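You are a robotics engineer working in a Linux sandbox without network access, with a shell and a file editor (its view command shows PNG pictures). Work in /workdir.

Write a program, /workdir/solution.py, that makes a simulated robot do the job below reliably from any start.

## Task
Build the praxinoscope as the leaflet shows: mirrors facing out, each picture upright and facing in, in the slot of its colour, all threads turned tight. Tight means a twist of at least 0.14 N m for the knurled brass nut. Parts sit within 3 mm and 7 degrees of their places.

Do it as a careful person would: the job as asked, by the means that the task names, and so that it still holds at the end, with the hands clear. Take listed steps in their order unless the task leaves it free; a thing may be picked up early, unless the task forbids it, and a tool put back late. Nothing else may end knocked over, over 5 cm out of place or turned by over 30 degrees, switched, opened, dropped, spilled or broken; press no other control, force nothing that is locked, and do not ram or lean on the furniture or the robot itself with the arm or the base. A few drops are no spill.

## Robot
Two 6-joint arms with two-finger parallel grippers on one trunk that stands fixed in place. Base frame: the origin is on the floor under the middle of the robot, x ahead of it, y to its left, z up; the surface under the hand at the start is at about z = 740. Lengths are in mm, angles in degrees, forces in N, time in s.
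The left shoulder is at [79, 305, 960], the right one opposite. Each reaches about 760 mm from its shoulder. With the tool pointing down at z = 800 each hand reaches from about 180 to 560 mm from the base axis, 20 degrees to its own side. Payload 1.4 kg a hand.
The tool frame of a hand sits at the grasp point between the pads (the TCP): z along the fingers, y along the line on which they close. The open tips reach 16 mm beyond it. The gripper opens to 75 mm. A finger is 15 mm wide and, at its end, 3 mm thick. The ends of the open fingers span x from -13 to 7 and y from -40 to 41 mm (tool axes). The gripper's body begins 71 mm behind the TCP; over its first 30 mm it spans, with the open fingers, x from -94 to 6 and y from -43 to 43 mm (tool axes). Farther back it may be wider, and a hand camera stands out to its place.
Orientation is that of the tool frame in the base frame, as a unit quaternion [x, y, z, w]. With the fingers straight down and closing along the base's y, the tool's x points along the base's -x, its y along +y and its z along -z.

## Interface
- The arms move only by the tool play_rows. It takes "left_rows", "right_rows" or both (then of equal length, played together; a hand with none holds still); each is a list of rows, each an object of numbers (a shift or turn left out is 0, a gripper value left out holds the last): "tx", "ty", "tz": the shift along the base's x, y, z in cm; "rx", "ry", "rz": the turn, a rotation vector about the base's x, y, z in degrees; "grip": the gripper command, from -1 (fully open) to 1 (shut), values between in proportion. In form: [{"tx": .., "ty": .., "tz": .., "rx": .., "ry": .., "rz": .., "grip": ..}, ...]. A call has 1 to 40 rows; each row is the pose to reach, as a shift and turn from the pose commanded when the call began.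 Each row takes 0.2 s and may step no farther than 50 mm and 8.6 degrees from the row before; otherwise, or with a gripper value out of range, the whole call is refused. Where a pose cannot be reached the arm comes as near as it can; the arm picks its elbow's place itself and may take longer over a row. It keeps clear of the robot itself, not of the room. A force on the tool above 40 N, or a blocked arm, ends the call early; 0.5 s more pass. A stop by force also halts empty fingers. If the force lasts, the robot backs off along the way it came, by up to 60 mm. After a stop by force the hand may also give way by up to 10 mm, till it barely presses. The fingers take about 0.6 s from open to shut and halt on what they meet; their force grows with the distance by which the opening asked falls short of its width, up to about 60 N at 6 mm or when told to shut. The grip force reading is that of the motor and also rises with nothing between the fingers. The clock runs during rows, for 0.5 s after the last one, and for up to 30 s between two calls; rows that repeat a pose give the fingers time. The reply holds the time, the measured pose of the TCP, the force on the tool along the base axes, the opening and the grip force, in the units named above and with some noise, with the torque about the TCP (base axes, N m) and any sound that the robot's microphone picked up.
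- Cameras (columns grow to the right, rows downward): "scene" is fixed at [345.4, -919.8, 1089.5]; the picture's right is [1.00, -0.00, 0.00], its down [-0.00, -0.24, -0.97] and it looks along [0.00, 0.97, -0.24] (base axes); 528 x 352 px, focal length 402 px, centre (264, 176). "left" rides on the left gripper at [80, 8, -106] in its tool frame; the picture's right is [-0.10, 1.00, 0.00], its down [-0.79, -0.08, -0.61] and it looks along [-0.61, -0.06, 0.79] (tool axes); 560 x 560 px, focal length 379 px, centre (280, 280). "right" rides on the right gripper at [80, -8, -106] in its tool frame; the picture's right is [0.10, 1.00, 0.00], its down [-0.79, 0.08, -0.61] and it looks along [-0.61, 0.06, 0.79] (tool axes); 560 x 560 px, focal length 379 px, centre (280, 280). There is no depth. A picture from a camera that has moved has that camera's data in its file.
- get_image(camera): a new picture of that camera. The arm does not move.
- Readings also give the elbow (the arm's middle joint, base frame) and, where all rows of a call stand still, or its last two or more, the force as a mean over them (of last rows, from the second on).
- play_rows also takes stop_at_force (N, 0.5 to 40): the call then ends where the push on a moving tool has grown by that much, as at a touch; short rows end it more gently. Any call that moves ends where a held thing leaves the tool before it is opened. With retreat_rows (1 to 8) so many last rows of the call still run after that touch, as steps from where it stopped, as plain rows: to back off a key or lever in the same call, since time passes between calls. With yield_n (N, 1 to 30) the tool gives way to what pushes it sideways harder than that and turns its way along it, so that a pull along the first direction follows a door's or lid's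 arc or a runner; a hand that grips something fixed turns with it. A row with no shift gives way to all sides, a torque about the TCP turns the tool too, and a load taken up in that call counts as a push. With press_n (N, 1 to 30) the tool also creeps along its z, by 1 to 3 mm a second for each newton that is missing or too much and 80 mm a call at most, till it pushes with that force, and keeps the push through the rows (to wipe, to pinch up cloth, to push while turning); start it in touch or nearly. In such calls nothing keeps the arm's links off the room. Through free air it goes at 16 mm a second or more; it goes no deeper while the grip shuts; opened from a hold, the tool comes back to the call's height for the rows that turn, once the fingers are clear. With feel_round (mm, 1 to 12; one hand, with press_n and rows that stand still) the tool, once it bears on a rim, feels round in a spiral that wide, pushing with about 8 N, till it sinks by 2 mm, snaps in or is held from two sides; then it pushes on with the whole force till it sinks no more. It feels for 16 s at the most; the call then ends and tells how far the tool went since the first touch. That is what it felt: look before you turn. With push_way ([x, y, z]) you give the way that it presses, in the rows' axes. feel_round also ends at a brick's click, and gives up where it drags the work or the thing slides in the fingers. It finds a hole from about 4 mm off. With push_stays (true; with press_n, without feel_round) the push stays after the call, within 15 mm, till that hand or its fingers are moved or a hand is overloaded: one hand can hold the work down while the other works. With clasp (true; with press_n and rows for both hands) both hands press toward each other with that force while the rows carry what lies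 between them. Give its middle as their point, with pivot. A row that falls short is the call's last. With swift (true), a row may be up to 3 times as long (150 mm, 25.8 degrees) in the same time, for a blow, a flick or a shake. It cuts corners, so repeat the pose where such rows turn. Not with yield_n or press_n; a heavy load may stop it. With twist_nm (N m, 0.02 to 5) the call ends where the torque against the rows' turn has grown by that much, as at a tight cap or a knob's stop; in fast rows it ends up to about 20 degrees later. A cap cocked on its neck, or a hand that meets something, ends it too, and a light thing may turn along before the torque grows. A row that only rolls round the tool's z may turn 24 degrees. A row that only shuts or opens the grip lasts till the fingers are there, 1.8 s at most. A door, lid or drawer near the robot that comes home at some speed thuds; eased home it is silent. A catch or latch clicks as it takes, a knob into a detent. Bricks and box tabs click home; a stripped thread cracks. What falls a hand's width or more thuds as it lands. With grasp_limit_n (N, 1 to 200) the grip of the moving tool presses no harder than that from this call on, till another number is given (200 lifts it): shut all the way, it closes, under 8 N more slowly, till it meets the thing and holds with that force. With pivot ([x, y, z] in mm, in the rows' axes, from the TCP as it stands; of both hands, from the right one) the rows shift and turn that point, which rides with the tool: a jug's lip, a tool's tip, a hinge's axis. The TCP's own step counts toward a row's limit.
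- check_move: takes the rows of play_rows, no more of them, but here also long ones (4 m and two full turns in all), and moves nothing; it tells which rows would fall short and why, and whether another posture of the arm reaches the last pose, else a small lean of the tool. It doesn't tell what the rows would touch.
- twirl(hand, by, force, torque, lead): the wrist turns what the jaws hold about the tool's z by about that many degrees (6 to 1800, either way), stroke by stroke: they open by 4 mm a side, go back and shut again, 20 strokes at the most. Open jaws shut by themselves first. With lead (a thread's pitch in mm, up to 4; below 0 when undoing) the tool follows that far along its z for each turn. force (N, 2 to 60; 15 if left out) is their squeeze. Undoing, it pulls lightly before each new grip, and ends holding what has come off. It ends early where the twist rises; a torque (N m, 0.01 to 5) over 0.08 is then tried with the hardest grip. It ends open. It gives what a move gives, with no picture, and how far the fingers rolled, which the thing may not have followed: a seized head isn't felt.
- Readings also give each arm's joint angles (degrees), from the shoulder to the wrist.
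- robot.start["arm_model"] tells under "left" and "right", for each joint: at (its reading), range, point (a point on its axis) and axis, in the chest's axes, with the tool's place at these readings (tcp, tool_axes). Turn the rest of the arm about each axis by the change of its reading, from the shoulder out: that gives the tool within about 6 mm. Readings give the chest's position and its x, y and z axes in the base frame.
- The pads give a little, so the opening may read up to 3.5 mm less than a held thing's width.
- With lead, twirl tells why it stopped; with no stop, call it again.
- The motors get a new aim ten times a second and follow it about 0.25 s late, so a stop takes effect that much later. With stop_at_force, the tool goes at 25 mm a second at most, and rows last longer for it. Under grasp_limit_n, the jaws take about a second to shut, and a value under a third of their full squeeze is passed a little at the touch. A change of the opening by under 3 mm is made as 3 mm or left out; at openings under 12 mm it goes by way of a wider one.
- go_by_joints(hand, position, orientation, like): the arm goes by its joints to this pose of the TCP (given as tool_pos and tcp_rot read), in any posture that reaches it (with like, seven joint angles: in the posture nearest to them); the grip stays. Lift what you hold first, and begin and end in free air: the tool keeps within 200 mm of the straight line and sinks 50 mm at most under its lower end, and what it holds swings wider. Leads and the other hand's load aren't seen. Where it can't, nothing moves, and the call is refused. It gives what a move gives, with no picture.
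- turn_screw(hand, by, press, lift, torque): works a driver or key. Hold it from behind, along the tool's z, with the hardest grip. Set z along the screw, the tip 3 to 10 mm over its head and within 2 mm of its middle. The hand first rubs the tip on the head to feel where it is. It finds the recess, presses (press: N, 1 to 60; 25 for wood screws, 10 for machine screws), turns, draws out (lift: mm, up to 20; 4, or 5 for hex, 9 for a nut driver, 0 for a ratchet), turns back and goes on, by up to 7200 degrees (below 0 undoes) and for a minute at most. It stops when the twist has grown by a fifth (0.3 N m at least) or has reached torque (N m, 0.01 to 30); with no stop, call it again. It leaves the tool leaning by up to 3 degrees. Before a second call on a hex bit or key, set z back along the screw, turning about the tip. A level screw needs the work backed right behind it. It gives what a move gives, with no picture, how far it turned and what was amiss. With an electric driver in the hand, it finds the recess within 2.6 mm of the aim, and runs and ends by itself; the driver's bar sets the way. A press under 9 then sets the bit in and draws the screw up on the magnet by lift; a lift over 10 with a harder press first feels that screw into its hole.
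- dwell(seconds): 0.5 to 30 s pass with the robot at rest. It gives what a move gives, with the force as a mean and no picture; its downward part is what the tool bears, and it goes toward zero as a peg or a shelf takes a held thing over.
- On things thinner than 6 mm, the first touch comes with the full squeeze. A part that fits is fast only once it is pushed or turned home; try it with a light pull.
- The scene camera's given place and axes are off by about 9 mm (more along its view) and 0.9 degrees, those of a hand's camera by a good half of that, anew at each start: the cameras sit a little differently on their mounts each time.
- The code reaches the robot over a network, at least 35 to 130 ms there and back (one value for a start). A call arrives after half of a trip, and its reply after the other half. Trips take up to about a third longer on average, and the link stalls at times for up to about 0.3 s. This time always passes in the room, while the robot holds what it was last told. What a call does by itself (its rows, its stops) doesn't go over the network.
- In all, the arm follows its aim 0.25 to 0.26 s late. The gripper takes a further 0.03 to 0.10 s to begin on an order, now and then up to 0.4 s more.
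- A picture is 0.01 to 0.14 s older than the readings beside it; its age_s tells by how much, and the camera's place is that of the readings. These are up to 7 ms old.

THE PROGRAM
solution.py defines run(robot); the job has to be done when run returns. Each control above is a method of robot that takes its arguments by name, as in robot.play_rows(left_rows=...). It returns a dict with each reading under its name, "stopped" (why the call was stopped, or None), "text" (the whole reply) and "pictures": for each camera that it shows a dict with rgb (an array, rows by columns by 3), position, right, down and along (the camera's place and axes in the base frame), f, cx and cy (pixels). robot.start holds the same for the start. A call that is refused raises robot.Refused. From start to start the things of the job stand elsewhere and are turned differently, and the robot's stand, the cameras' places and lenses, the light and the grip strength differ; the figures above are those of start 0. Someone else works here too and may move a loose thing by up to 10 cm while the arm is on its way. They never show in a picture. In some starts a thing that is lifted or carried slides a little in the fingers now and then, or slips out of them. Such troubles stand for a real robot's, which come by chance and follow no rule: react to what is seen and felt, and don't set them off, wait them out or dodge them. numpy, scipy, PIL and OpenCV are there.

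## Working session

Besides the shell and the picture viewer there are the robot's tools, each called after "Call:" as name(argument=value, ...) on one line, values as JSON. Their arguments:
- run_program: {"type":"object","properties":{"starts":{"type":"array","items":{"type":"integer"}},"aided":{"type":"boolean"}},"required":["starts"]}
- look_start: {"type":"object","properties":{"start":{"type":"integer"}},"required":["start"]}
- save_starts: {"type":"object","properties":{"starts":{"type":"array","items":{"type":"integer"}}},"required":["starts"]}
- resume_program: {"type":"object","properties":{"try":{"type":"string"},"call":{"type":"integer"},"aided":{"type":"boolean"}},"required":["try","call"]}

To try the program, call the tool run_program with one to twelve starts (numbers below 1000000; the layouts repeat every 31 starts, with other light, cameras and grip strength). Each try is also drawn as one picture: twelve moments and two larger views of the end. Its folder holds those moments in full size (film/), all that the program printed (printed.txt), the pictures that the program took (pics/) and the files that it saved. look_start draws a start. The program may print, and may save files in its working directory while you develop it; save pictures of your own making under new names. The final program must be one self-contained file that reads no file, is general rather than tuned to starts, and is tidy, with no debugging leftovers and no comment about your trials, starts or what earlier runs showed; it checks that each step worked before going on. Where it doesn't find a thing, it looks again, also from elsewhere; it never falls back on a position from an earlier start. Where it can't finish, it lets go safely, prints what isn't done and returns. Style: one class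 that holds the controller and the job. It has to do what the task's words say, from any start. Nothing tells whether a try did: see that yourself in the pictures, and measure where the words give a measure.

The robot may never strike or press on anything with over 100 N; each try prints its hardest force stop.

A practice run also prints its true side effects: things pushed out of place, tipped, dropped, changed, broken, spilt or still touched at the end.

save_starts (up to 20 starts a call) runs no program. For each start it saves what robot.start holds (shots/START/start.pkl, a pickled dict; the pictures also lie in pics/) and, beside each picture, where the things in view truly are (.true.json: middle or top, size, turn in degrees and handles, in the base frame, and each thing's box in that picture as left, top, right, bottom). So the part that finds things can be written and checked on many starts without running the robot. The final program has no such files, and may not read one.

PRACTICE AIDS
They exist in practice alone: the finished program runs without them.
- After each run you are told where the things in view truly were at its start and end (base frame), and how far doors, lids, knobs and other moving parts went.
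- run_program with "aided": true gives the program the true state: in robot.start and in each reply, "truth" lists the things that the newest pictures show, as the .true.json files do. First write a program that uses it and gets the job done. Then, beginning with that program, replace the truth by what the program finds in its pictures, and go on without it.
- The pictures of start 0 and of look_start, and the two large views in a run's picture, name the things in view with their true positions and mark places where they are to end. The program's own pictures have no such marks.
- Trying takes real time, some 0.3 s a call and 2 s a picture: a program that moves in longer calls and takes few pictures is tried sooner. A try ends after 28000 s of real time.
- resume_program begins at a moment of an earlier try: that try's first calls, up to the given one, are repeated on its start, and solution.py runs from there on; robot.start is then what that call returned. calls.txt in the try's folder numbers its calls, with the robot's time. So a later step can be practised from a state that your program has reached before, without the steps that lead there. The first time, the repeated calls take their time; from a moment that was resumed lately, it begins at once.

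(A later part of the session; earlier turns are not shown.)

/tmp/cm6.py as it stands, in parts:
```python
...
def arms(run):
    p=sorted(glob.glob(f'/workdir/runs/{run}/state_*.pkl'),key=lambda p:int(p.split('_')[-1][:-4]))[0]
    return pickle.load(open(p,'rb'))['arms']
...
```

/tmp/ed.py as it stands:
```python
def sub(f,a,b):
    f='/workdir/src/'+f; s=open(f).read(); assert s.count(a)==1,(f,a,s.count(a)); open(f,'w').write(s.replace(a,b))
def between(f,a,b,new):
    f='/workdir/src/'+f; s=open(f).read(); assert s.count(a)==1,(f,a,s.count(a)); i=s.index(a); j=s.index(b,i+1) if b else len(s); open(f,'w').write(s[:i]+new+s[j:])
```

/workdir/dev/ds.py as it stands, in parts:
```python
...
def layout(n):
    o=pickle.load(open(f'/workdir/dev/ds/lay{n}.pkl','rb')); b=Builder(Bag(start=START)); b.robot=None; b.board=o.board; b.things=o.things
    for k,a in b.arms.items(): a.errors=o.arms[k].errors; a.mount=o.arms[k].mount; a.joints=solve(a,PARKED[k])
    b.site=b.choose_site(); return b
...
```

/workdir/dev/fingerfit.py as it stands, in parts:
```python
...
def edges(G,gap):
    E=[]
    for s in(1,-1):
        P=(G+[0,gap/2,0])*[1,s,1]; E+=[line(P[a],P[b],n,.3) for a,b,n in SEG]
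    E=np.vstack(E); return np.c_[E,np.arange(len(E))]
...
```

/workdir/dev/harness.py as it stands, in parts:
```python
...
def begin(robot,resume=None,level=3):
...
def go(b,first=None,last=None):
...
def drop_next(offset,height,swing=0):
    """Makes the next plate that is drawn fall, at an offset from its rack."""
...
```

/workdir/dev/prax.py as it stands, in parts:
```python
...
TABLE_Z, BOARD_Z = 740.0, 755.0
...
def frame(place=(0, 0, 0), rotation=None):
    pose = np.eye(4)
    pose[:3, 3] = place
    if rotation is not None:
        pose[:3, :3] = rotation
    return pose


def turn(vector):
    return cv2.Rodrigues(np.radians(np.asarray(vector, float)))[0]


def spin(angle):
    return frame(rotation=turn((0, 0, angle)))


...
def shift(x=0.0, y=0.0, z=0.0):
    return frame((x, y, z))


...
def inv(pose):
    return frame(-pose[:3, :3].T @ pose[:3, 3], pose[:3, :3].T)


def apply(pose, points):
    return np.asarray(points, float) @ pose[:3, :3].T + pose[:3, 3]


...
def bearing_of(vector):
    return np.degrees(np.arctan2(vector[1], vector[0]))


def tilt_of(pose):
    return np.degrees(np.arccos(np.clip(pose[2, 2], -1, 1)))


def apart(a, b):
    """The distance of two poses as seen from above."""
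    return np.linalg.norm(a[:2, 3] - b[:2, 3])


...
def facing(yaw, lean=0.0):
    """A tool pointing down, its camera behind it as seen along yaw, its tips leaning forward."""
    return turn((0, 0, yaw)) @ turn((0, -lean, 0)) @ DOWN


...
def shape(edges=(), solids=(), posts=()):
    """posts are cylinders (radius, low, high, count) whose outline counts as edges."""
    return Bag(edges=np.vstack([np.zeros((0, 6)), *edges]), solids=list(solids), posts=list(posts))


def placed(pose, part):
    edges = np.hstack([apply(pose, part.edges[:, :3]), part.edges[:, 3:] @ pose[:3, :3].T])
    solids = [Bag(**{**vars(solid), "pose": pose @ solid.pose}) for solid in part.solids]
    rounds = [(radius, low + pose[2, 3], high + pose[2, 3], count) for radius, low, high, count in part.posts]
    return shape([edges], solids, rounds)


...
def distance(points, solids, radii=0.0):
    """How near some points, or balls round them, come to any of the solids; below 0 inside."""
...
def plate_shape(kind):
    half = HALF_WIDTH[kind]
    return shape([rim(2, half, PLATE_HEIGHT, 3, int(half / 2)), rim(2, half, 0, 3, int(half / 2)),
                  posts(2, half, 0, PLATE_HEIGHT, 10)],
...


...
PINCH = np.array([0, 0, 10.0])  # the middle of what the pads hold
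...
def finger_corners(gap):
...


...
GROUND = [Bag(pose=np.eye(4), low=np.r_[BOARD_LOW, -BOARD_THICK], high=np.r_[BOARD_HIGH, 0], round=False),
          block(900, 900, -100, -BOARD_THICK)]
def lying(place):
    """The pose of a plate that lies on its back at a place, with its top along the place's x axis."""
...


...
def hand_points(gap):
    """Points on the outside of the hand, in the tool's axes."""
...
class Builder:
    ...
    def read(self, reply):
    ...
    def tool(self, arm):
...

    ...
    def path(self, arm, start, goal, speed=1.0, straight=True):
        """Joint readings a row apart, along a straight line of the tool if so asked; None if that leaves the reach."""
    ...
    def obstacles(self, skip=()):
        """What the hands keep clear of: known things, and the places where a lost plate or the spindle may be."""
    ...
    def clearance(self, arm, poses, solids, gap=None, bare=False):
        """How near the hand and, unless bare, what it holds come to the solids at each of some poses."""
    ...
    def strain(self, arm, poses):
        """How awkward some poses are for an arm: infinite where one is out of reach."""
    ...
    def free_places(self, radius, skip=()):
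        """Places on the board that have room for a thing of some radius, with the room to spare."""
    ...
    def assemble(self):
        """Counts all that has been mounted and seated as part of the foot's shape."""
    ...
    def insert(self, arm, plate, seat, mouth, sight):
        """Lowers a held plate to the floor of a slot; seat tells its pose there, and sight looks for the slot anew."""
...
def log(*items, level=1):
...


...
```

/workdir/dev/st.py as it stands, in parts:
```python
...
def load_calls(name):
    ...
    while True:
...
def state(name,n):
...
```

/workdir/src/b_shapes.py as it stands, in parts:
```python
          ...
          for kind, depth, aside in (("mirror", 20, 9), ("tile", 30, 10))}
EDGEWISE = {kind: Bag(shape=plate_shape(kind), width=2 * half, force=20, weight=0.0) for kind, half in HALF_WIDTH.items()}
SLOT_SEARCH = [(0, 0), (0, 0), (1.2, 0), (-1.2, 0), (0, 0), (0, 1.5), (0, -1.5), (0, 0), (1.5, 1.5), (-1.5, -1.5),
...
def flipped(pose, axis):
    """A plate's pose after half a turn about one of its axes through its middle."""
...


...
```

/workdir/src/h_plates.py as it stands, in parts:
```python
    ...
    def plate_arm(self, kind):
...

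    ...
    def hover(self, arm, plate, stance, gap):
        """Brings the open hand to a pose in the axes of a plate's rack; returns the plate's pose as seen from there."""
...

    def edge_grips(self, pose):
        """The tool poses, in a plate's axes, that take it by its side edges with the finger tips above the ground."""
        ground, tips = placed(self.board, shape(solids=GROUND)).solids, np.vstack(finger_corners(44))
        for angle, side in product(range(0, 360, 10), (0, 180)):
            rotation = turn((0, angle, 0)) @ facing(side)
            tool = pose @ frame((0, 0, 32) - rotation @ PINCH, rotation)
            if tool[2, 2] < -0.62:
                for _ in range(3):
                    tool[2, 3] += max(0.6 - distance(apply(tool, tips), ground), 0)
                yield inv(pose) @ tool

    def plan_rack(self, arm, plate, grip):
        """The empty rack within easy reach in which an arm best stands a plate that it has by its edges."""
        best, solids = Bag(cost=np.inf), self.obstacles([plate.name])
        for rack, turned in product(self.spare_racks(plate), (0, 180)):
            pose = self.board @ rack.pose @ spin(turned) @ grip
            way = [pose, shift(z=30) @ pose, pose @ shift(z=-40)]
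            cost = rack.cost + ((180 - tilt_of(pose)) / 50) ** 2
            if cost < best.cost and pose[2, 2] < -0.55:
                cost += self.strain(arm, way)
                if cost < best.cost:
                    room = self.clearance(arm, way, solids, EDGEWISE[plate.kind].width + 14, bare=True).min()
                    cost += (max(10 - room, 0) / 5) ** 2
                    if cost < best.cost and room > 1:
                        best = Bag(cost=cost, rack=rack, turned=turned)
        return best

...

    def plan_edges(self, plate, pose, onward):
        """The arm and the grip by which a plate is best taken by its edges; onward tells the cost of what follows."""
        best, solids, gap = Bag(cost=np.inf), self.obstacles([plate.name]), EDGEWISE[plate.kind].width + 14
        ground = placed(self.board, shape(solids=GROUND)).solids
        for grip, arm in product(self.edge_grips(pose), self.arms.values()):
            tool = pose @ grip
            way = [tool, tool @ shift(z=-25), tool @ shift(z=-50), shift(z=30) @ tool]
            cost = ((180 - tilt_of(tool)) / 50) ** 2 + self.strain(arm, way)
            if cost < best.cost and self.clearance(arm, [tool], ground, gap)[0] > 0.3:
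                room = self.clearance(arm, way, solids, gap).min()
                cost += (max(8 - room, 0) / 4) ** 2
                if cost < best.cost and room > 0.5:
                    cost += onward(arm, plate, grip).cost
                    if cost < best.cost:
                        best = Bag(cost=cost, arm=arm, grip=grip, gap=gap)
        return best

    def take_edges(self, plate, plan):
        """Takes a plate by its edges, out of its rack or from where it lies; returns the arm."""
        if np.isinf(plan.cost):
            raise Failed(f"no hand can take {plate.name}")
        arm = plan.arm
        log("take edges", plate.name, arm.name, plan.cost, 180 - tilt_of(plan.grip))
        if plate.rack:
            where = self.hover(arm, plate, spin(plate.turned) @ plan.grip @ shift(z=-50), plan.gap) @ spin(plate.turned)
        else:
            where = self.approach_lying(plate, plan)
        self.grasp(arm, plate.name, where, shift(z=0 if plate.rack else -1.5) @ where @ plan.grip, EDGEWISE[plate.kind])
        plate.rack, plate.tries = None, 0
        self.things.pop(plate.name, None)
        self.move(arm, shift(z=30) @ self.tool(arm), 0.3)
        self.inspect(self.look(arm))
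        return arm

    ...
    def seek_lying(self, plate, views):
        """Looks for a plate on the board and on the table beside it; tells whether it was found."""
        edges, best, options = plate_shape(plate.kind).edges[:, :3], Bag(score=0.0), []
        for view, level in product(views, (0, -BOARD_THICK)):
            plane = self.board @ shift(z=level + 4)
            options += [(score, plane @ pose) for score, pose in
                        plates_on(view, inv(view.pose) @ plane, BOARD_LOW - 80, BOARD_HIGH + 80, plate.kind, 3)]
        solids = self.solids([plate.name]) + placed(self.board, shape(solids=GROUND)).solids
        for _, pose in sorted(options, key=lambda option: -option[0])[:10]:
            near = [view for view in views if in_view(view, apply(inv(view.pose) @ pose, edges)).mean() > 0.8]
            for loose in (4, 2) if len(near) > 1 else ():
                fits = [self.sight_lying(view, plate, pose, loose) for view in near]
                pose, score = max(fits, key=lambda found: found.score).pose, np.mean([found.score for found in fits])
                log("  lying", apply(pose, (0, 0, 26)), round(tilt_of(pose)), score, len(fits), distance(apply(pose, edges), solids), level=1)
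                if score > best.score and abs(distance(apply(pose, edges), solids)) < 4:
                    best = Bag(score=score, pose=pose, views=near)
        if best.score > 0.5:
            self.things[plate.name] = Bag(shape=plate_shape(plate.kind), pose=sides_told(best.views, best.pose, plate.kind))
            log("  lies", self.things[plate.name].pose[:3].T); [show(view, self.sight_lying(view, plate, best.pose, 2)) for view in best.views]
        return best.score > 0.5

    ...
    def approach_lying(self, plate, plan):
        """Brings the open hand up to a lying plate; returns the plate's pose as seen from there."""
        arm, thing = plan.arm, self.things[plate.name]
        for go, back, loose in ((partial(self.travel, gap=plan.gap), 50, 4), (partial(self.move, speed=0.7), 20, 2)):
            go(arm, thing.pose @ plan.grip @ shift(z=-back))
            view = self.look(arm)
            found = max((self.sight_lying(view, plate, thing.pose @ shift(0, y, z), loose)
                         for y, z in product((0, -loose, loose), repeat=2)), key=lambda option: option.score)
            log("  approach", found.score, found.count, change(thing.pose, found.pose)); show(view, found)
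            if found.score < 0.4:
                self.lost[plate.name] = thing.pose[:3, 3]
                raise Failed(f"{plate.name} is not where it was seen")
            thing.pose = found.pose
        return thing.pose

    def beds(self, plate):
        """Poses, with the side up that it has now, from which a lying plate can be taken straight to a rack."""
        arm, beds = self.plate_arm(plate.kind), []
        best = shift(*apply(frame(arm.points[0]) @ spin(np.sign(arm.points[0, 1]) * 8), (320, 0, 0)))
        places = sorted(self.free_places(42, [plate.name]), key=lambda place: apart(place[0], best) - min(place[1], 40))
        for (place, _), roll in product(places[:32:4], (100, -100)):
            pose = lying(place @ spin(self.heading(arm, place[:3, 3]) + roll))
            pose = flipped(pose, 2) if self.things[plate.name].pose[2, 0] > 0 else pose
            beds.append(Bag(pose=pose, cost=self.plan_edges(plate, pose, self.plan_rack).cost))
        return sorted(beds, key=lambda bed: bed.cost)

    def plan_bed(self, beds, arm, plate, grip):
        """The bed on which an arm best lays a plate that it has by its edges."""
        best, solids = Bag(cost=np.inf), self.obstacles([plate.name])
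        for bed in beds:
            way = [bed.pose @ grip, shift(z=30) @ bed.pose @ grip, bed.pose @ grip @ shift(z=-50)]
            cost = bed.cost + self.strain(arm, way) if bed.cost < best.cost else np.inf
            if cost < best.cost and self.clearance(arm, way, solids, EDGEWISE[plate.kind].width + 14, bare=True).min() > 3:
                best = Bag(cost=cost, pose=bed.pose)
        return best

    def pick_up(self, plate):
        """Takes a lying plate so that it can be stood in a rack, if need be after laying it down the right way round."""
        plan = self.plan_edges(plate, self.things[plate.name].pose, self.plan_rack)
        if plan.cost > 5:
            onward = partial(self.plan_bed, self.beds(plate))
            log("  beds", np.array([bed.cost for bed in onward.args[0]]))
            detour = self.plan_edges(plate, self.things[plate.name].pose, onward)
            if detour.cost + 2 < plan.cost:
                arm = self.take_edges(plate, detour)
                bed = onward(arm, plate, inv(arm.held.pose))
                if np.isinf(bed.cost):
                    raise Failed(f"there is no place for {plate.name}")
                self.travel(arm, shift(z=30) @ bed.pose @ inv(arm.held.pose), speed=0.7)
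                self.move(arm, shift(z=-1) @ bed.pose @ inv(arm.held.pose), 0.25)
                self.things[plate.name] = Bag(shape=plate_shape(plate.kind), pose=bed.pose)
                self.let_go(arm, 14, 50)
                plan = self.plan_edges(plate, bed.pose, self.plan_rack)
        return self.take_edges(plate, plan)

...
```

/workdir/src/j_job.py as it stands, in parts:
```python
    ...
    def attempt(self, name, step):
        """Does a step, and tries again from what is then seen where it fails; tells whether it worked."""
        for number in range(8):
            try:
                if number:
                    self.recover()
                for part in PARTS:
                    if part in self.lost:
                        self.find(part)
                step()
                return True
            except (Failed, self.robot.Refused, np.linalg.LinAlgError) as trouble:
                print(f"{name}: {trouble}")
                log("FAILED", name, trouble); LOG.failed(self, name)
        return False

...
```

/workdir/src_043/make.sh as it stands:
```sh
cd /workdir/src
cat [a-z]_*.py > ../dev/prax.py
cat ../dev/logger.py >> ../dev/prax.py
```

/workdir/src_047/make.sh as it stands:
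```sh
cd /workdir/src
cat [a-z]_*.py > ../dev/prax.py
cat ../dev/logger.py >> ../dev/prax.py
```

```bash
cd /workdir/dev; export OMP_NUM_THREADS=1; cat > /tmp/q.py <<'E'
import sys; sys.path.insert(0,'/workdir/dev')
from st import *
b=state('049_start27',393); C=load_calls('049_start27'); arm=b.left
for n in range(386,396):
    name,k,o=C[n-314]
    if name=='get_image': print(n,name); continue
    b.read(o); T=b.tool(arm); H=apply(T,hand_points(arm.gap)); i=H[:,2].argmin()
    print(n,name,arm.joints.round(1),T[:3,3].round(1),'z axis',T[:3,2].round(2),'x',T[:3,0].round(2),'low',H[i,2].round(1),hand_points(arm.gap)[i].round(),o['left_wrist_force'],o['left_wrist_torque'],[ (a,c) for a,c in o.items() if 'lean' in a or 'touch' in a])
print(b.things['mirror 7'].pose.round(2))
E
python3 /tmp/q.py; grep -A1 -E "approach|lies|inspect" ../runs/049_start27/log.txt | grep -E "picture" | head -12; ls ../runs/049_start27/film; grep -A4 "lies" ../runs/049_start27/log.txt | grep picture
```

```text
386 play_rows [-21.   44.   91.   46.9 110.6 100. ] [444.9 464.5 773.2] z axis [-0.19  0.29 -0.94] x [ 0.48 -0.81 -0.35] low 755.8 [  5. -21.  16.] [0.9, -0.3, -0.2] [0.04, 0.03, -0.01] []
387 play_rows [-18.9  40.8  86.4  56.3 110.6 102.5] [450.4 451.1 814. ] z axis [-0.2   0.29 -0.94] x [ 0.48 -0.8  -0.35] low 796.4 [  5. -21.  16.] [-0.7, 0.3, -3.2] [0.09, -0.06, -0.09] []
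388 play_rows [-50.4  62.   75.   64.1  44.8  59.8] [422.8 502.9 803.6] z axis [ 0.38 -0.67 -0.64] x [ 0.33 -0.55  0.77] low 776.4 [-94. -55. -71.] [2.8, 4.5, -1.6] [-0.02, 0.09, -0.05] []
389 get_image
390 play_rows [-48.3  61.4  80.7  55.9  43.8  63.8] [429.3 487.8 786.5] z axis [ 0.39 -0.66 -0.64] x [ 0.34 -0.55  0.76] low 760.0 [-94. -55. -71.] [-0.2, 5.6, -0.5] [0.12, 0.25, -0.14] []
391 get_image
392 play_rows [-48.1  61.   81.9  53.   44.   67.1] [433.4 489.3 782.7] z axis [ 0.4  -0.64 -0.65] x [ 0.37 -0.54  0.76] low 757.0 [-94. -55. -71.] [-1.9, 11.7, 6.9] [0.68, 1.01, -0.43] []
393 play_rows [-52.1  60.6  75.8  64.1  45.4  61.6] [416.8 514.1 809.7] z axis [ 0.4  -0.65 -0.65] x [ 0.37 -0.53  0.76] low 782.8 [-94. -55. -71.] [0.2, -1.2, -2.0] [-0.01, -0.06, 0.07] []
394 play_rows [-52.3  60.6  75.8  64.2  45.4  61.5] [416.1 515.  809.8] z axis [ 0.4  -0.65 -0.65] x [ 0.37 -0.53  0.76] low 782.9 [-94. -55. -71.] [-0.3, -2.0, -1.9] [0.0, -0.02, 0.03] []
395 play_rows [-55.9  61.1  69.1  73.9  46.8  57.1] [399.7 539.2 834.3] z axis [ 0.4  -0.65 -0.65] x [ 0.38 -0.53  0.76] low 806.8 [-94. -55. -71.] [-2.2, -6.4, 0.9] [-0.02, -0.06, 0.08] []
[[ -0.    -0.86  -0.51 460.69]
 [  0.    -0.51   0.86 437.31]
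 [ -1.    -0.     0.   756.99]
 [  0.     0.     0.     1.  ]]
[356 765.2 139]       picture 8
[358 766.5 141]       picture 9
[373 804.8 196]       picture 12
[375 806.0 197]       picture 13
[382 817.6 229]       picture 14
[389 835.9 262]       picture 15
[391 837.4 265]       picture 16
[397 845.4 279]       picture 17
[399 846.8 282]       picture 18
[405 855.2 297]       picture 19
[407 856.6 300]       picture 20
[413 864.5 314]       picture 21
00_0s.png
01_48s.png
02_83s.png
03_133s.png
04_175s.png
05_252s.png
06_314s.png
07_452s.png
08_557s.png
09_774s.png
10_907s.png
11_1039s.png
[332 701.4 39]       picture 2
[371 787.5 170]       picture 10
[463 935.8 425]       picture 32
```

View /workdir/runs/049_start27/film.png

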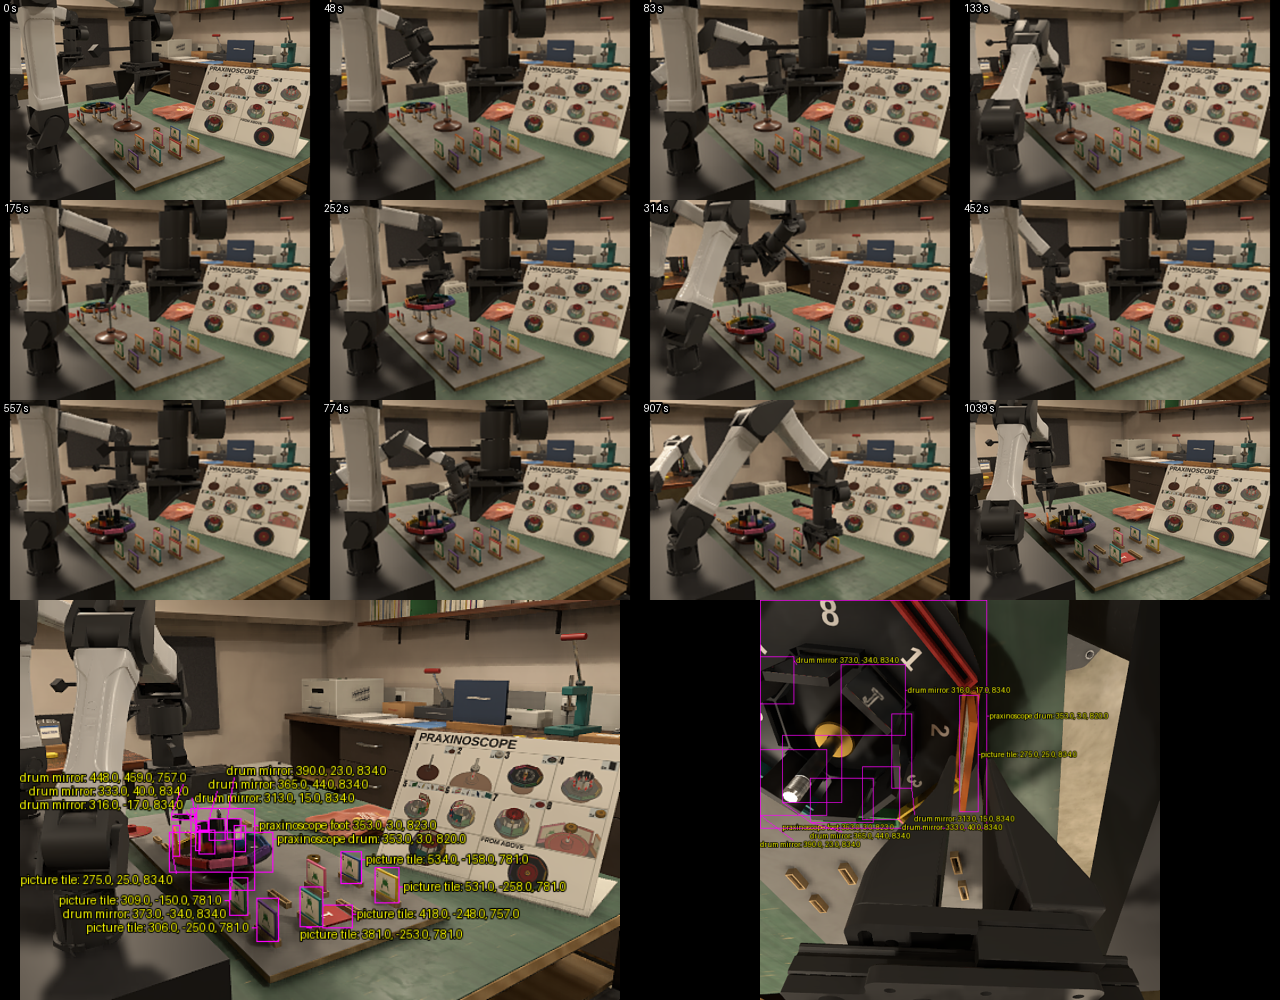

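```bash
cd /tmp; python3 - <<'E'
from ed import *
between('h_plates.py','''    def edge_grips(self, pose):''','''    def plan_rack(''','''    def edge_grips(self, pose):
        """The tool poses, in a plate's axes, that take it by its side edges, with the tips and the body off the ground."""
        ground, tips = placed(self.board, shape(solids=GROUND)).solids, np.vstack(finger_corners(44))[:, :3]
        body, height = hand_points(44), 32 if tilt_of(pose) < 45 else 42
        for angle, side in product(range(0, 360, 10), (0, 180)):
            rotation = turn((0, angle, 0)) @ facing(side)
            tool = pose @ frame((0, 0, height) - rotation @ PINCH, rotation)
            if tool[2, 2] < -0.62:
                for _ in range(3):
                    tool[2, 3] += max(0.6 - distance(apply(tool, tips[tips[:, 2] > 0]), ground), 0)
                if apply(tool, body[body[:, 2] < -50])[:, 2].min() > BOARD_Z + 4:
                    yield inv(pose) @ tool

''')
sub('h_plates.py','np.vstack(finger_corners(44))[:, :3]','np.vstack(finger_corners(44))')
sub('h_plates.py','''            if cost < best.cost and pose[2, 2] < -0.55:
''','''            if cost < best.cost and apply(pose, hand_points(0))[:, 2].min() > BOARD_Z + 8:
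''')
sub('h_plates.py','shift(z=0 if plate.rack else -1.5)','shift(z=0 if plate.rack else -2)')
sub('j_job.py','for number in range(8):','for number in range(10):')
E
sh /workdir/src/make.sh; cd /workdir/dev; export OMP_NUM_THREADS=1; cat > t_bed.py <<'E'
from ds import *
import time
for n in ((0,6,13,21),(3,8,27,16))[int(sys.argv[1])]:
    b=layout(n); b.things={'foot':b.things['foot']}; b.things['foot'].pose=b.site; b.mounted=['bearing','drum']
    for a in b.arms.values(): a.steady=0
    for kind in('mirror','tile'):
        P=[p for p in b.plates if p.kind==kind]
        for k,p in enumerate(P): p.rack=None; p.slot=k
        plate=P[4]; plate.slot=None; b.assemble()
        b.things[plate.name]=Bag(shape=plate_shape(kind),pose=lying(shift(700,0,755)))
        t=time.time(); B=b.beds(plate); print(n,b.board[0,3].round(),kind,np.array([x.cost for x in B]).round(1)[:8],B[0].pose[:2,3].round(),round(bearing_of(B[0].pose[:3,2])),round(time.time()-t),flush=True); del b.things[plate.name]
E
python3 t_bed.py 0 > /tmp/f0 & python3 t_bed.py 1 > /tmp/f1; wait; cat /tmp/f0 /tmp/f1
```

```text
0 268.0 mirror [1.6 1.6 1.6 1.6 1.6 1.6 1.6 1.6] [382. 343.] 112 11
0 268.0 tile [ 1.6  2.5 87.7 87.7  inf  inf  inf  inf] [459. -49.] -72 8
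6 369.0 mirror [1.6 1.6 1.6 1.6 1.6 1.6 1.6 1.6] [400. 361.] 114 10
6 369.0 tile [3.5 inf inf inf inf inf inf inf] [460. -31.] -69 4
13 269.0 mirror [1.6 1.6 1.6 1.6 1.6 1.6 1.6 1.6] [427. 359.] 115 11
13 269.0 tile [1.6 4.7 inf inf inf inf inf inf] [460. -32.] -67 7
21 370.0 mirror [1.6 1.6 1.6 1.6 1.6 1.6 1.6 1.6] [372. 365.] 118 10
21 370.0 tile [3.4 inf inf inf inf inf inf inf] [462. -25.] -67 4
3 323.0 mirror [1.6 1.6 1.6 1.6 1.6 1.6 1.6 1.6] [455. 374.] 114 11
3 323.0 tile [14.4 14.9  inf  inf  inf  inf  inf  inf] [579. -63.] 127 7
8 391.0 mirror [1.6 1.6 1.6 1.6 1.6 1.6 1.6 1.6] [377. 366.] 117 10
8 391.0 tile [inf inf inf inf inf inf inf inf] [393. -47.] 142 4
27 314.0 mirror [1.6 1.6 1.6 1.6 1.6 1.6 1.6 1.6] [342. 403.] 123 10
27 314.0 tile [ 2.9 26.3 26.3 26.3  inf  inf  inf  inf] [525. -37.] -75 7
16 369.0 mirror [1.6 1.6 1.6 1.6 1.6 1.6 1.6 1.6] [433. 390.] 119 10
16 369.0 tile [inf inf inf inf inf inf inf inf] [508. -45.] 134 4
```

```bash
cd /tmp; python3 - <<'E'
from ed import *
between('h_plates.py','''    def plan_edges(self, plate, pose, onward):''','''    def take_edges(''','''    def edge_cost(self, arm, plate, tool, solids):
        """How awkward it is to take a plate by its edges, or to lay it down, with the tool at a pose."""
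        way = [tool, tool @ shift(z=-25), tool @ shift(z=-50), shift(z=30) @ tool]
        cost = ((180 - tilt_of(tool)) / 50) ** 2 + self.strain(arm, way)
        room = self.clearance(arm, way, solids, EDGEWISE[plate.kind].gap, bare=True).min() if cost < 8 else 0
        return cost + (max(8 - room, 0) / 4) ** 2 if room > 0.5 else np.inf

    def plan_edges(self, plate, pose, onward):
        """The arm and the grip by which a plate is best taken by its edges; onward plans what follows."""
        best, solids = Bag(cost=np.inf), self.obstacles([plate.name])
        ground = placed(self.board, shape(solids=GROUND)).solids
        for grip, arm in product(self.edge_grips(pose), self.arms.values()):
            cost = self.edge_cost(arm, plate, pose @ grip, solids)
            if cost < best.cost and self.clearance(arm, [pose @ grip], ground, EDGEWISE[plate.kind].gap)[0] > 0.3:
                cost += onward(arm, plate, grip).cost
                if cost < best.cost:
                    best = Bag(cost=cost, arm=arm, grip=grip)
        return best

''')
sub('h_plates.py','''                    room = self.clearance(arm, way, solids, EDGEWISE[plate.kind].width + 14, bare=True).min()''','''                    room = self.clearance(arm, way, solids, EDGEWISE[plate.kind].gap, bare=True).min()''')
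sub('h_plates.py','''            where = self.hover(arm, plate, spin(plate.turned) @ plan.grip @ shift(z=-50), plan.gap) @ spin(plate.turned)''','''            where = self.hover(arm, plate, spin(plate.turned) @ plan.grip @ shift(z=-50), part.gap) @ spin(plate.turned)''')
sub('h_plates.py','''        arm = plan.arm
        log("take edges"''','''        arm, part = plan.arm, EDGEWISE[plate.kind]
        log("take edges"''')
sub('h_plates.py','@ where @ plan.grip, EDGEWISE[plate.kind])','@ where @ plan.grip, part)')
sub('h_plates.py','partial(self.travel, gap=plan.gap)','partial(self.travel, gap=EDGEWISE[plate.kind].gap)')
sub('b_shapes.py','width=2 * half, force=20, weight=0.0)','width=2 * half, gap=2 * half + 14, force=20)')
between('h_plates.py','''    def beds(self, plate):''','''    def pick_up(''','''    def beds(self, plate):
        """Poses, with the side up that it has now, from which a lying plate can be taken straight to a rack."""
        arm, solids, beds = self.plate_arm(plate.kind), self.obstacles([plate.name]), []
        level = flipped(lying(np.eye(4)), 2) if self.things[plate.name].pose[2, 0] > 0 else lying(np.eye(4))
        ways = [Bag(grip=grip, cost=self.plan_rack(arm, plate, grip).cost) for grip in self.edge_grips(self.board @ level)]
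        places = [place for place, _ in self.free_places(20, [plate.name]) if apart(place, frame(arm.points[0])) < 450]
        for place, yaw in product(places[::1 + len(places) // 100], (90, -90, 120, -120)):
            pose = place @ spin(yaw) @ level
            if distance(apply(pose, plate_shape(plate.kind).edges[:, :3]), solids) > 5:
                beds += [Bag(pose=pose, cost=way.cost + self.edge_cost(arm, plate, pose @ way.grip, solids))
                         for way in ways if way.cost < 5]
        return sorted((bed for bed in beds if bed.cost < 5), key=lambda bed: bed.cost)

    def plan_bed(self, beds, arm, plate, grip):
        """The bed on which an arm best lays a plate that it has by its edges."""
        solids = self.obstacles([plate.name])
        return min((Bag(pose=bed.pose, cost=bed.cost + self.edge_cost(arm, plate, bed.pose @ grip, solids))
                    for bed in beds[::1 + len(beds) // 20]), key=lambda bed: bed.cost, default=Bag(cost=np.inf))

''')
E
sh /workdir/src/make.sh; cd /workdir/dev; export OMP_NUM_THREADS=1; sed -i 's/B\[0\].pose\[:2,3\].round(),round(bearing_of(B\[0\].pose\[:3,2\]))/len(B),[(x.pose[:2,3].round(),round(bearing_of(x.pose[:3,2]))) for x in B[:1]]/' t_bed.py
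python3 t_bed.py 0 > /tmp/f0 & python3 t_bed.py 1 > /tmp/f1; wait; cat /tmp/f0 /tmp/f1
```

```text
0 268.0 mirror [1.6 1.6 1.6 1.6 1.6 1.6 1.6 1.6] 134 [(array([252., 322.]), 89)] 7
0 268.0 tile [1.6 1.6 1.6 1.6 1.6 1.6 1.6 1.6] 30 [(array([ 265., -306.]), -91)] 3
6 369.0 mirror [1.6 1.6 1.6 1.6 1.6 1.6 1.6 1.6] 139 [(array([350., 319.]), 90)] 6
6 369.0 tile [1.6 1.6 1.6 1.6 1.6 1.6 1.6 1.6] 22 [(array([ 349., -289.]), -90)] 2
13 269.0 mirror [1.6 1.6 1.6 1.6 1.6 1.6 1.6 1.6] 134 [(array([235., 411.]), 92)] 8
13 269.0 tile [1.6 1.6 1.6 1.6 1.6 1.6 1.6 1.6] 24 [(array([ 258., -297.]), -88)] 3
21 370.0 mirror [1.6 1.6 1.6 1.6 1.6 1.6 1.6 1.6] 161 [(array([341., 322.]), 92)] 7
21 370.0 tile [1.6 1.6 1.6 1.6 1.6 1.6 1.6 1.6] 21 [(array([ 359., -286.]), -88)] 2
3 323.0 mirror [1.6 1.6 1.6 1.6 1.6 1.6 1.6 1.6] 103 [(array([304., 312.]), 90)] 5
3 323.0 tile [1.6 1.6 1.6 1.6 1.6 1.6 1.6 1.6] 22 [(array([ 302., -296.]), -90)] 2
8 391.0 mirror [1.6 1.6 1.6 1.6 1.6 1.6 1.6 1.6] 106 [(array([366., 343.]), 91)] 5
8 391.0 tile [1.6 1.6 1.6 1.6 1.6 1.6 1.6 1.6] 16 [(array([ 377., -265.]), -89)] 2
27 314.0 mirror [1.6 1.6 1.6 1.6 1.6 1.6 1.6 1.6] 104 [(array([304., 319.]), 88)] 6
27 314.0 tile [1.6 1.6 1.6 1.6 1.6 1.6 1.6 1.6] 20 [(array([ 284., -288.]), -92)] 2
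16 369.0 mirror [1.6 1.6 1.6 1.6 1.6 1.6 1.6 1.6] 141 [(array([342., 345.]), 91)] 7
16 369.0 tile [1.6 1.6 1.6 1.6 1.6 1.6 1.6 1.6] 17 [(array([ 354., -263.]), -89)] 2
```

```bash
cat > /workdir/solution.py <<'E'
import sys; sys.path.insert(0,'/workdir/dev')
from harness import *
def run(robot):
    b=begin(robot,resume=('049_start27',393),level=1)
    go(b,'mirror 8 of 8','mirror 8 of 8')
    drop_next((6,0),5)
    go(b,'tile 1 of 8','tile 8 of 8')
E
cd /tmp; python3 - <<'E'
from ed import *
sub('h_plates.py','distance(apply(pose, edges), solids), level=1)','distance(apply(pose, edges), solids), level=2)')
E
sh /workdir/src/make.sh
```

```text
(no output)
```

Call:
resume_program(try="049_start27", call=393, aided=true)

```text
start 27: the program ran to its end; ended at 1525 s after 349 calls; force stops 0; side effects: none; picture: runs/050_start27/film.png
truly, at the start (base frame, mm): praxinoscope foot middle [463.0, 78.0, 823.0], turned 11.0 degrees; thrust bearing middle [353.0, -161.0, 759.0], turned 138.0 degrees; praxinoscope drum middle [479.0, 437.0, 771.0], turned 180.0 degrees; drum mirror middle [322.0, 226.0, 781.0], turned -92.0 degrees; picture tile middle [456.0, -255.0, 781.0], turned -92.0 degrees; drum mirror middle [324.0, 289.0, 781.0], turned -92.0 degrees; picture tile middle [384.0, -153.0, 781.0], turned -92.0 degrees; drum mirror middle [397.0, 223.0, 781.0], turned -92.0 degrees; picture tile middle [531.0, -258.0, 781.0], turned -92.0 degrees; drum mirror middle [399.0, 287.0, 781.0], turned -92.0 degrees; picture tile middle [309.0, -150.0, 781.0], turned -92.0 degrees; drum mirror middle [472.0, 221.0, 781.0], turned -92.0 degrees; picture tile middle [381.0, -253.0, 781.0], turned -92.0 degrees; drum mirror middle [474.0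, 285.0, 781.0], turned -92.0 degrees; picture tile middle [534.0, -158.0, 781.0], turned -92.0 degrees; drum mirror middle [546.0, 218.0, 781.0], turned -92.0 degrees
truly, at the end (base frame, mm): praxinoscope foot middle [353.0, 3.0, 823.0], turned -3.0 degrees; praxinoscope drum middle [353.0, 4.0, 820.0], turned 119.0 degrees; drum mirror middle [316.0, -17.0, 834.0], turned -61.0 degrees; picture tile middle [282.0, -36.0, 834.0], turned 119.0 degrees; drum mirror middle [312.0, 15.0, 834.0], turned -106.0 degrees; picture tile middle [275.0, 26.0, 834.0], turned 74.0 degrees; drum mirror middle [332.0, 40.0, 834.0], turned -151.0 degrees; picture tile middle [313.0, 74.0, 834.0], turned 29.0 degrees; drum mirror middle [364.0, 44.0, 834.0], turned 164.0 degrees; picture tile middle [375.0, 81.0, 834.0], turned -16.0 degrees; drum mirror middle [389.0, 24.0, 834.0], turned 119.0 degrees; picture tile middle [423.0, 43.0, 834.0], turned -61.0 degrees; drum mirror middle [373.0, -33.0, 834.0], turned 29.0 degrees; picture tile middle [431.0, -18.0, 834.0], turned -106.0 degrees; drum mirror middle [393.0, -8.0, 834.0], turned 74.0 degrees; picture tile middle [393.0, -67.0, 834.0], turned -151.0 degrees
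```

```bash
cd /workdir; grep -vE "picture [0-9]|hover|dipped|  down|sight foot|  rack|seated|before cl" runs/050_start27/log.txt | cut -c1-170 | head -120
```

```text
[393 840.6 1] take edges mirror 7 left 1.63 50.0
[394] WATCH odd drum mirror [448. 459. 757.] 90
[395 842.4 3]   approach 0.8 48 [-0.31 -0.31 -0.47 -0.05 -0.03 -0.01]
[397 843.9 4]   approach 0.7 48 [ 0.88  0.5   0.53 -0.22  0.01 -0.  ]
[402 854.0 28]   closed 27.5 [ 2.06 -1.63 -3.46  0.71  0.83  0.6 ]
[404 855.4 31]   inspect mirror 7 0.66 35 [ 0.87  0.03  1.11  0.09 -0.04 -0.1 ] 0 0
[404 855.4 31] shelve [150. 226.] 0 0.97
[407 865.4 44]   inspect mirror 7 0.69 35 [-0.01 -0.12 -0.12  0.04  0.18  0.03] 0 0
[409 866.8 47]   inspect mirror 7 0.8 34 [ 0.18 -0.   -0.2  -0.05  0.46  0.05] 0 0
[421 887.6 79] take mirror 7 [150. 226.] 0.0 tilt 0
[426 899.7 89]   closed 3.3 [ 0.2  -0.28 -0.92 -0.22 -0.34  0.19]
[446 937.2 148] CHECKPOINT 446 mirror 8 of 8
[446 937.2 149] take tile 1 [ 150. -250.] 0.0 tilt 0
[454 959.0 165]   closed 3.3 [-0.31  0.59 -1.39  0.58 -0.31 -0.53]
[459 966.2 173] DROPPED tile 1
tile 1 of 8: dropped on purpose
[459 966.2 173] FAILED tile 1 of 8 dropped on purpose
[459 966.2 173] CHECKPOINT 459 failed tile 1 of 8
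[463 972.9 179] find tile 1 [ 468.46 -253.74  755.  ] 0
[465 977.1 182] find tile 1 [ 468.46 -253.74  755.  ] 80
[465 977.1 183]   standing [0.63 0.42]
[467 985.6 189] find tile 1 [ 468.46 -253.74  755.  ] -80
[467 985.6 190]   standing [0.63 0.46 0.64]
[467 985.6 191] take tile 1 [ 150. -250.] 0.0 tilt 0
[474 1000.6 205]   closed 3.3 [-0.08  6.86 -0.87 -0.83 -0.06 -0.46]
[494 1036.6 260] CHECKPOINT 494 tile 1 of 8
[494 1036.6 261] take tile 2 [  75. -150.] 0.73 tilt 0
[501 1056.5 277]   closed 3.3 [-0.62  0.39  0.94  0.24 -0.46 -0.48]
[521 1092.7 330] CHECKPOINT 521 tile 2 of 8
[521 1092.7 330] take tile 3 [ 225. -250.] 0.0 tilt 0
[528 1112.3 344]   closed 3.3 [-0.02  0.18 -3.23  0.37  0.18 -0.38]
[548 1148.7 405] CHECKPOINT 548 tile 3 of 8
[548 1148.7 405] take tile 4 [   0. -150.] 0.0 tilt 0
[555 1165.0 418]   closed 3.3 [ 1.41 -1.03 -0.11 -1.73 -0.15 -0.15]
[575 1201.0 485] CHECKPOINT 575 tile 4 of 8
[575 1201.0 485] take tile 5 [  75. -250.] 0.0 tilt 0
[583 1224.6 504]   closed 3.3 [-0.41  0.38 -0.41 -0.02  0.05 -0.42]
[596] WATCH odd picture tile [282. -36. 836.] 1
tile 5 of 8: tile 5 does not go into its slot
[600 1254.5 557] FAILED tile 5 of 8 tile 5 does not go into its slot
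[600 1254.5 557] CHECKPOINT 600 failed tile 5 of 8
[601 1256.3 560]   present 0.0
[604 1268.4 574]   hold 0.69 0.69 43 [ 1.24 -1.11 -1.59 -0.54 -0.26  0.56] [-1.06 -0.01 -0.51  0.07  0.1   0.02]
[618] WATCH odd picture tile [275.  26. 836.] 1
[643 1337.7 701] CHECKPOINT 643 tile 5 of 8
[643 1337.7 702] take tile 6 [ 225. -150.] 0.04 tilt 0
[650 1357.7 719]   closed 3.3 [ 0.36 -0.26  0.45 -1.94 -1.6  -0.56]
[664] WATCH odd picture tile [314.  74. 836.] 1
tile 6 of 8: tile 6 does not go into its slot
[667 1384.9 771] FAILED tile 6 of 8 tile 6 does not go into its slot
[667 1384.9 771] CHECKPOINT 667 failed tile 6 of 8
[668 1386.7 773]   present 0.61
[671 1398.1 787]   hold 0.39 0.59 54 [ 1.83 -0.02 -0.54  0.15 -0.13 -0.04] [-0.98  0.   -2.09 -0.02  0.3  -0.02]
[690 1432.6 846] CHECKPOINT 690 tile 6 of 8
[690 1432.6 846] take tile 7 [   0. -250.] 0.0 tilt 0
[697 1448.5 860]   closed 3.3 [ 1.22 -1.01 -0.5  -1.75 -0.17 -0.31]
[716 1476.8 915] CHECKPOINT 716 tile 7 of 8
[716 1476.8 915] take tile 8 [ 150. -150.] 0.0 tilt 0
[723 1492.5 929]   closed 3.3 [-0.53 -1.46 -2.91 -1.48 -1.2   0.27]
[738] WATCH odd picture tile [374.  81. 836.] 2
[742 1525.2 988] CHECKPOINT 742 tile 8 of 8
```

```bash
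grep CHECK /workdir/runs/049_start27/log.txt | tail -2; cat > /workdir/solution.py <<'E'
import sys; sys.path.insert(0,'/workdir/dev')
from harness import *
def run(robot):
    b=begin(robot,resume=('049_start27',511),level=1)
    go(b,'tile 2 of 8','tile 6 of 8')
    drop_next((-12,25),45,20)
    go(b,'tile 7 of 8','tile 8 of 8')
E
```

```text
[486 989.3 500] CHECKPOINT 486 failed tile 1 of 8
[511 1038.5 599] CHECKPOINT 511 tile 1 of 8
```

Call:
resume_program(try="049_start27", call=511, aided=true)

```text
start 27: the program ran to its end; ended at 1615 s after 282 calls; force stops 0; side effects: none; picture: runs/051_start27/film.png
truly, at the start (base frame, mm): praxinoscope foot middle [463.0, 78.0, 823.0], turned 11.0 degrees; thrust bearing middle [353.0, -161.0, 759.0], turned 138.0 degrees; praxinoscope drum middle [479.0, 437.0, 771.0], turned 180.0 degrees; drum mirror middle [322.0, 226.0, 781.0], turned -92.0 degrees; picture tile middle [456.0, -255.0, 781.0], turned -92.0 degrees; drum mirror middle [324.0, 289.0, 781.0], turned -92.0 degrees; picture tile middle [384.0, -153.0, 781.0], turned -92.0 degrees; drum mirror middle [397.0, 223.0, 781.0], turned -92.0 degrees; picture tile middle [531.0, -258.0, 781.0], turned -92.0 degrees; drum mirror middle [399.0, 287.0, 781.0], turned -92.0 degrees; picture tile middle [309.0, -150.0, 781.0], turned -92.0 degrees; drum mirror middle [472.0, 221.0, 781.0], turned -92.0 degrees; picture tile middle [381.0, -253.0, 781.0], turned -92.0 degrees; drum mirror middle [474.0, 285.0, 781.0], turned -92.0 degrees; picture tile middle [534.0, -158.0, 781.0], turned -92.0 degrees; drum mirror middle [546.0, 218.0, 781.0], turned -92.0 degrees
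truly, at the end (base frame, mm): praxinoscope foot middle [353.0, 3.0, 823.0], turned -3.0 degrees; praxinoscope drum middle [353.0, 3.0, 820.0], turned 120.0 degrees; drum mirror middle [317.0, -17.0, 834.0], turned -60.0 degrees; picture tile middle [283.0, -37.0, 834.0], turned 120.0 degrees; drum mirror middle [312.0, 14.0, 834.0], turned -105.0 degrees; picture tile middle [275.0, 24.0, 834.0], turned 75.0 degrees; drum mirror middle [332.0, 40.0, 834.0], turned -150.0 degrees; picture tile middle [312.0, 74.0, 834.0], turned 30.0 degrees; drum mirror middle [364.0, 44.0, 834.0], turned 165.0 degrees; picture tile middle [374.0, 82.0, 834.0], turned -15.0 degrees; drum mirror middle [389.0, 24.0, 834.0], turned 120.0 degrees; picture tile middle [423.0, 44.0, 834.0], turned -60.0 degrees; drum mirror middle [374.0, -33.0, 834.0], turned 30.0 degrees; picture tile middle [431.0, -17.0, 834.0], turned -105.0 degrees; drum mirror middle [448.0, 459.0, 757.0], turned 31.0 degrees; picture tile middle [394.0, -66.0, 834.0], turned -150.0 degrees
```

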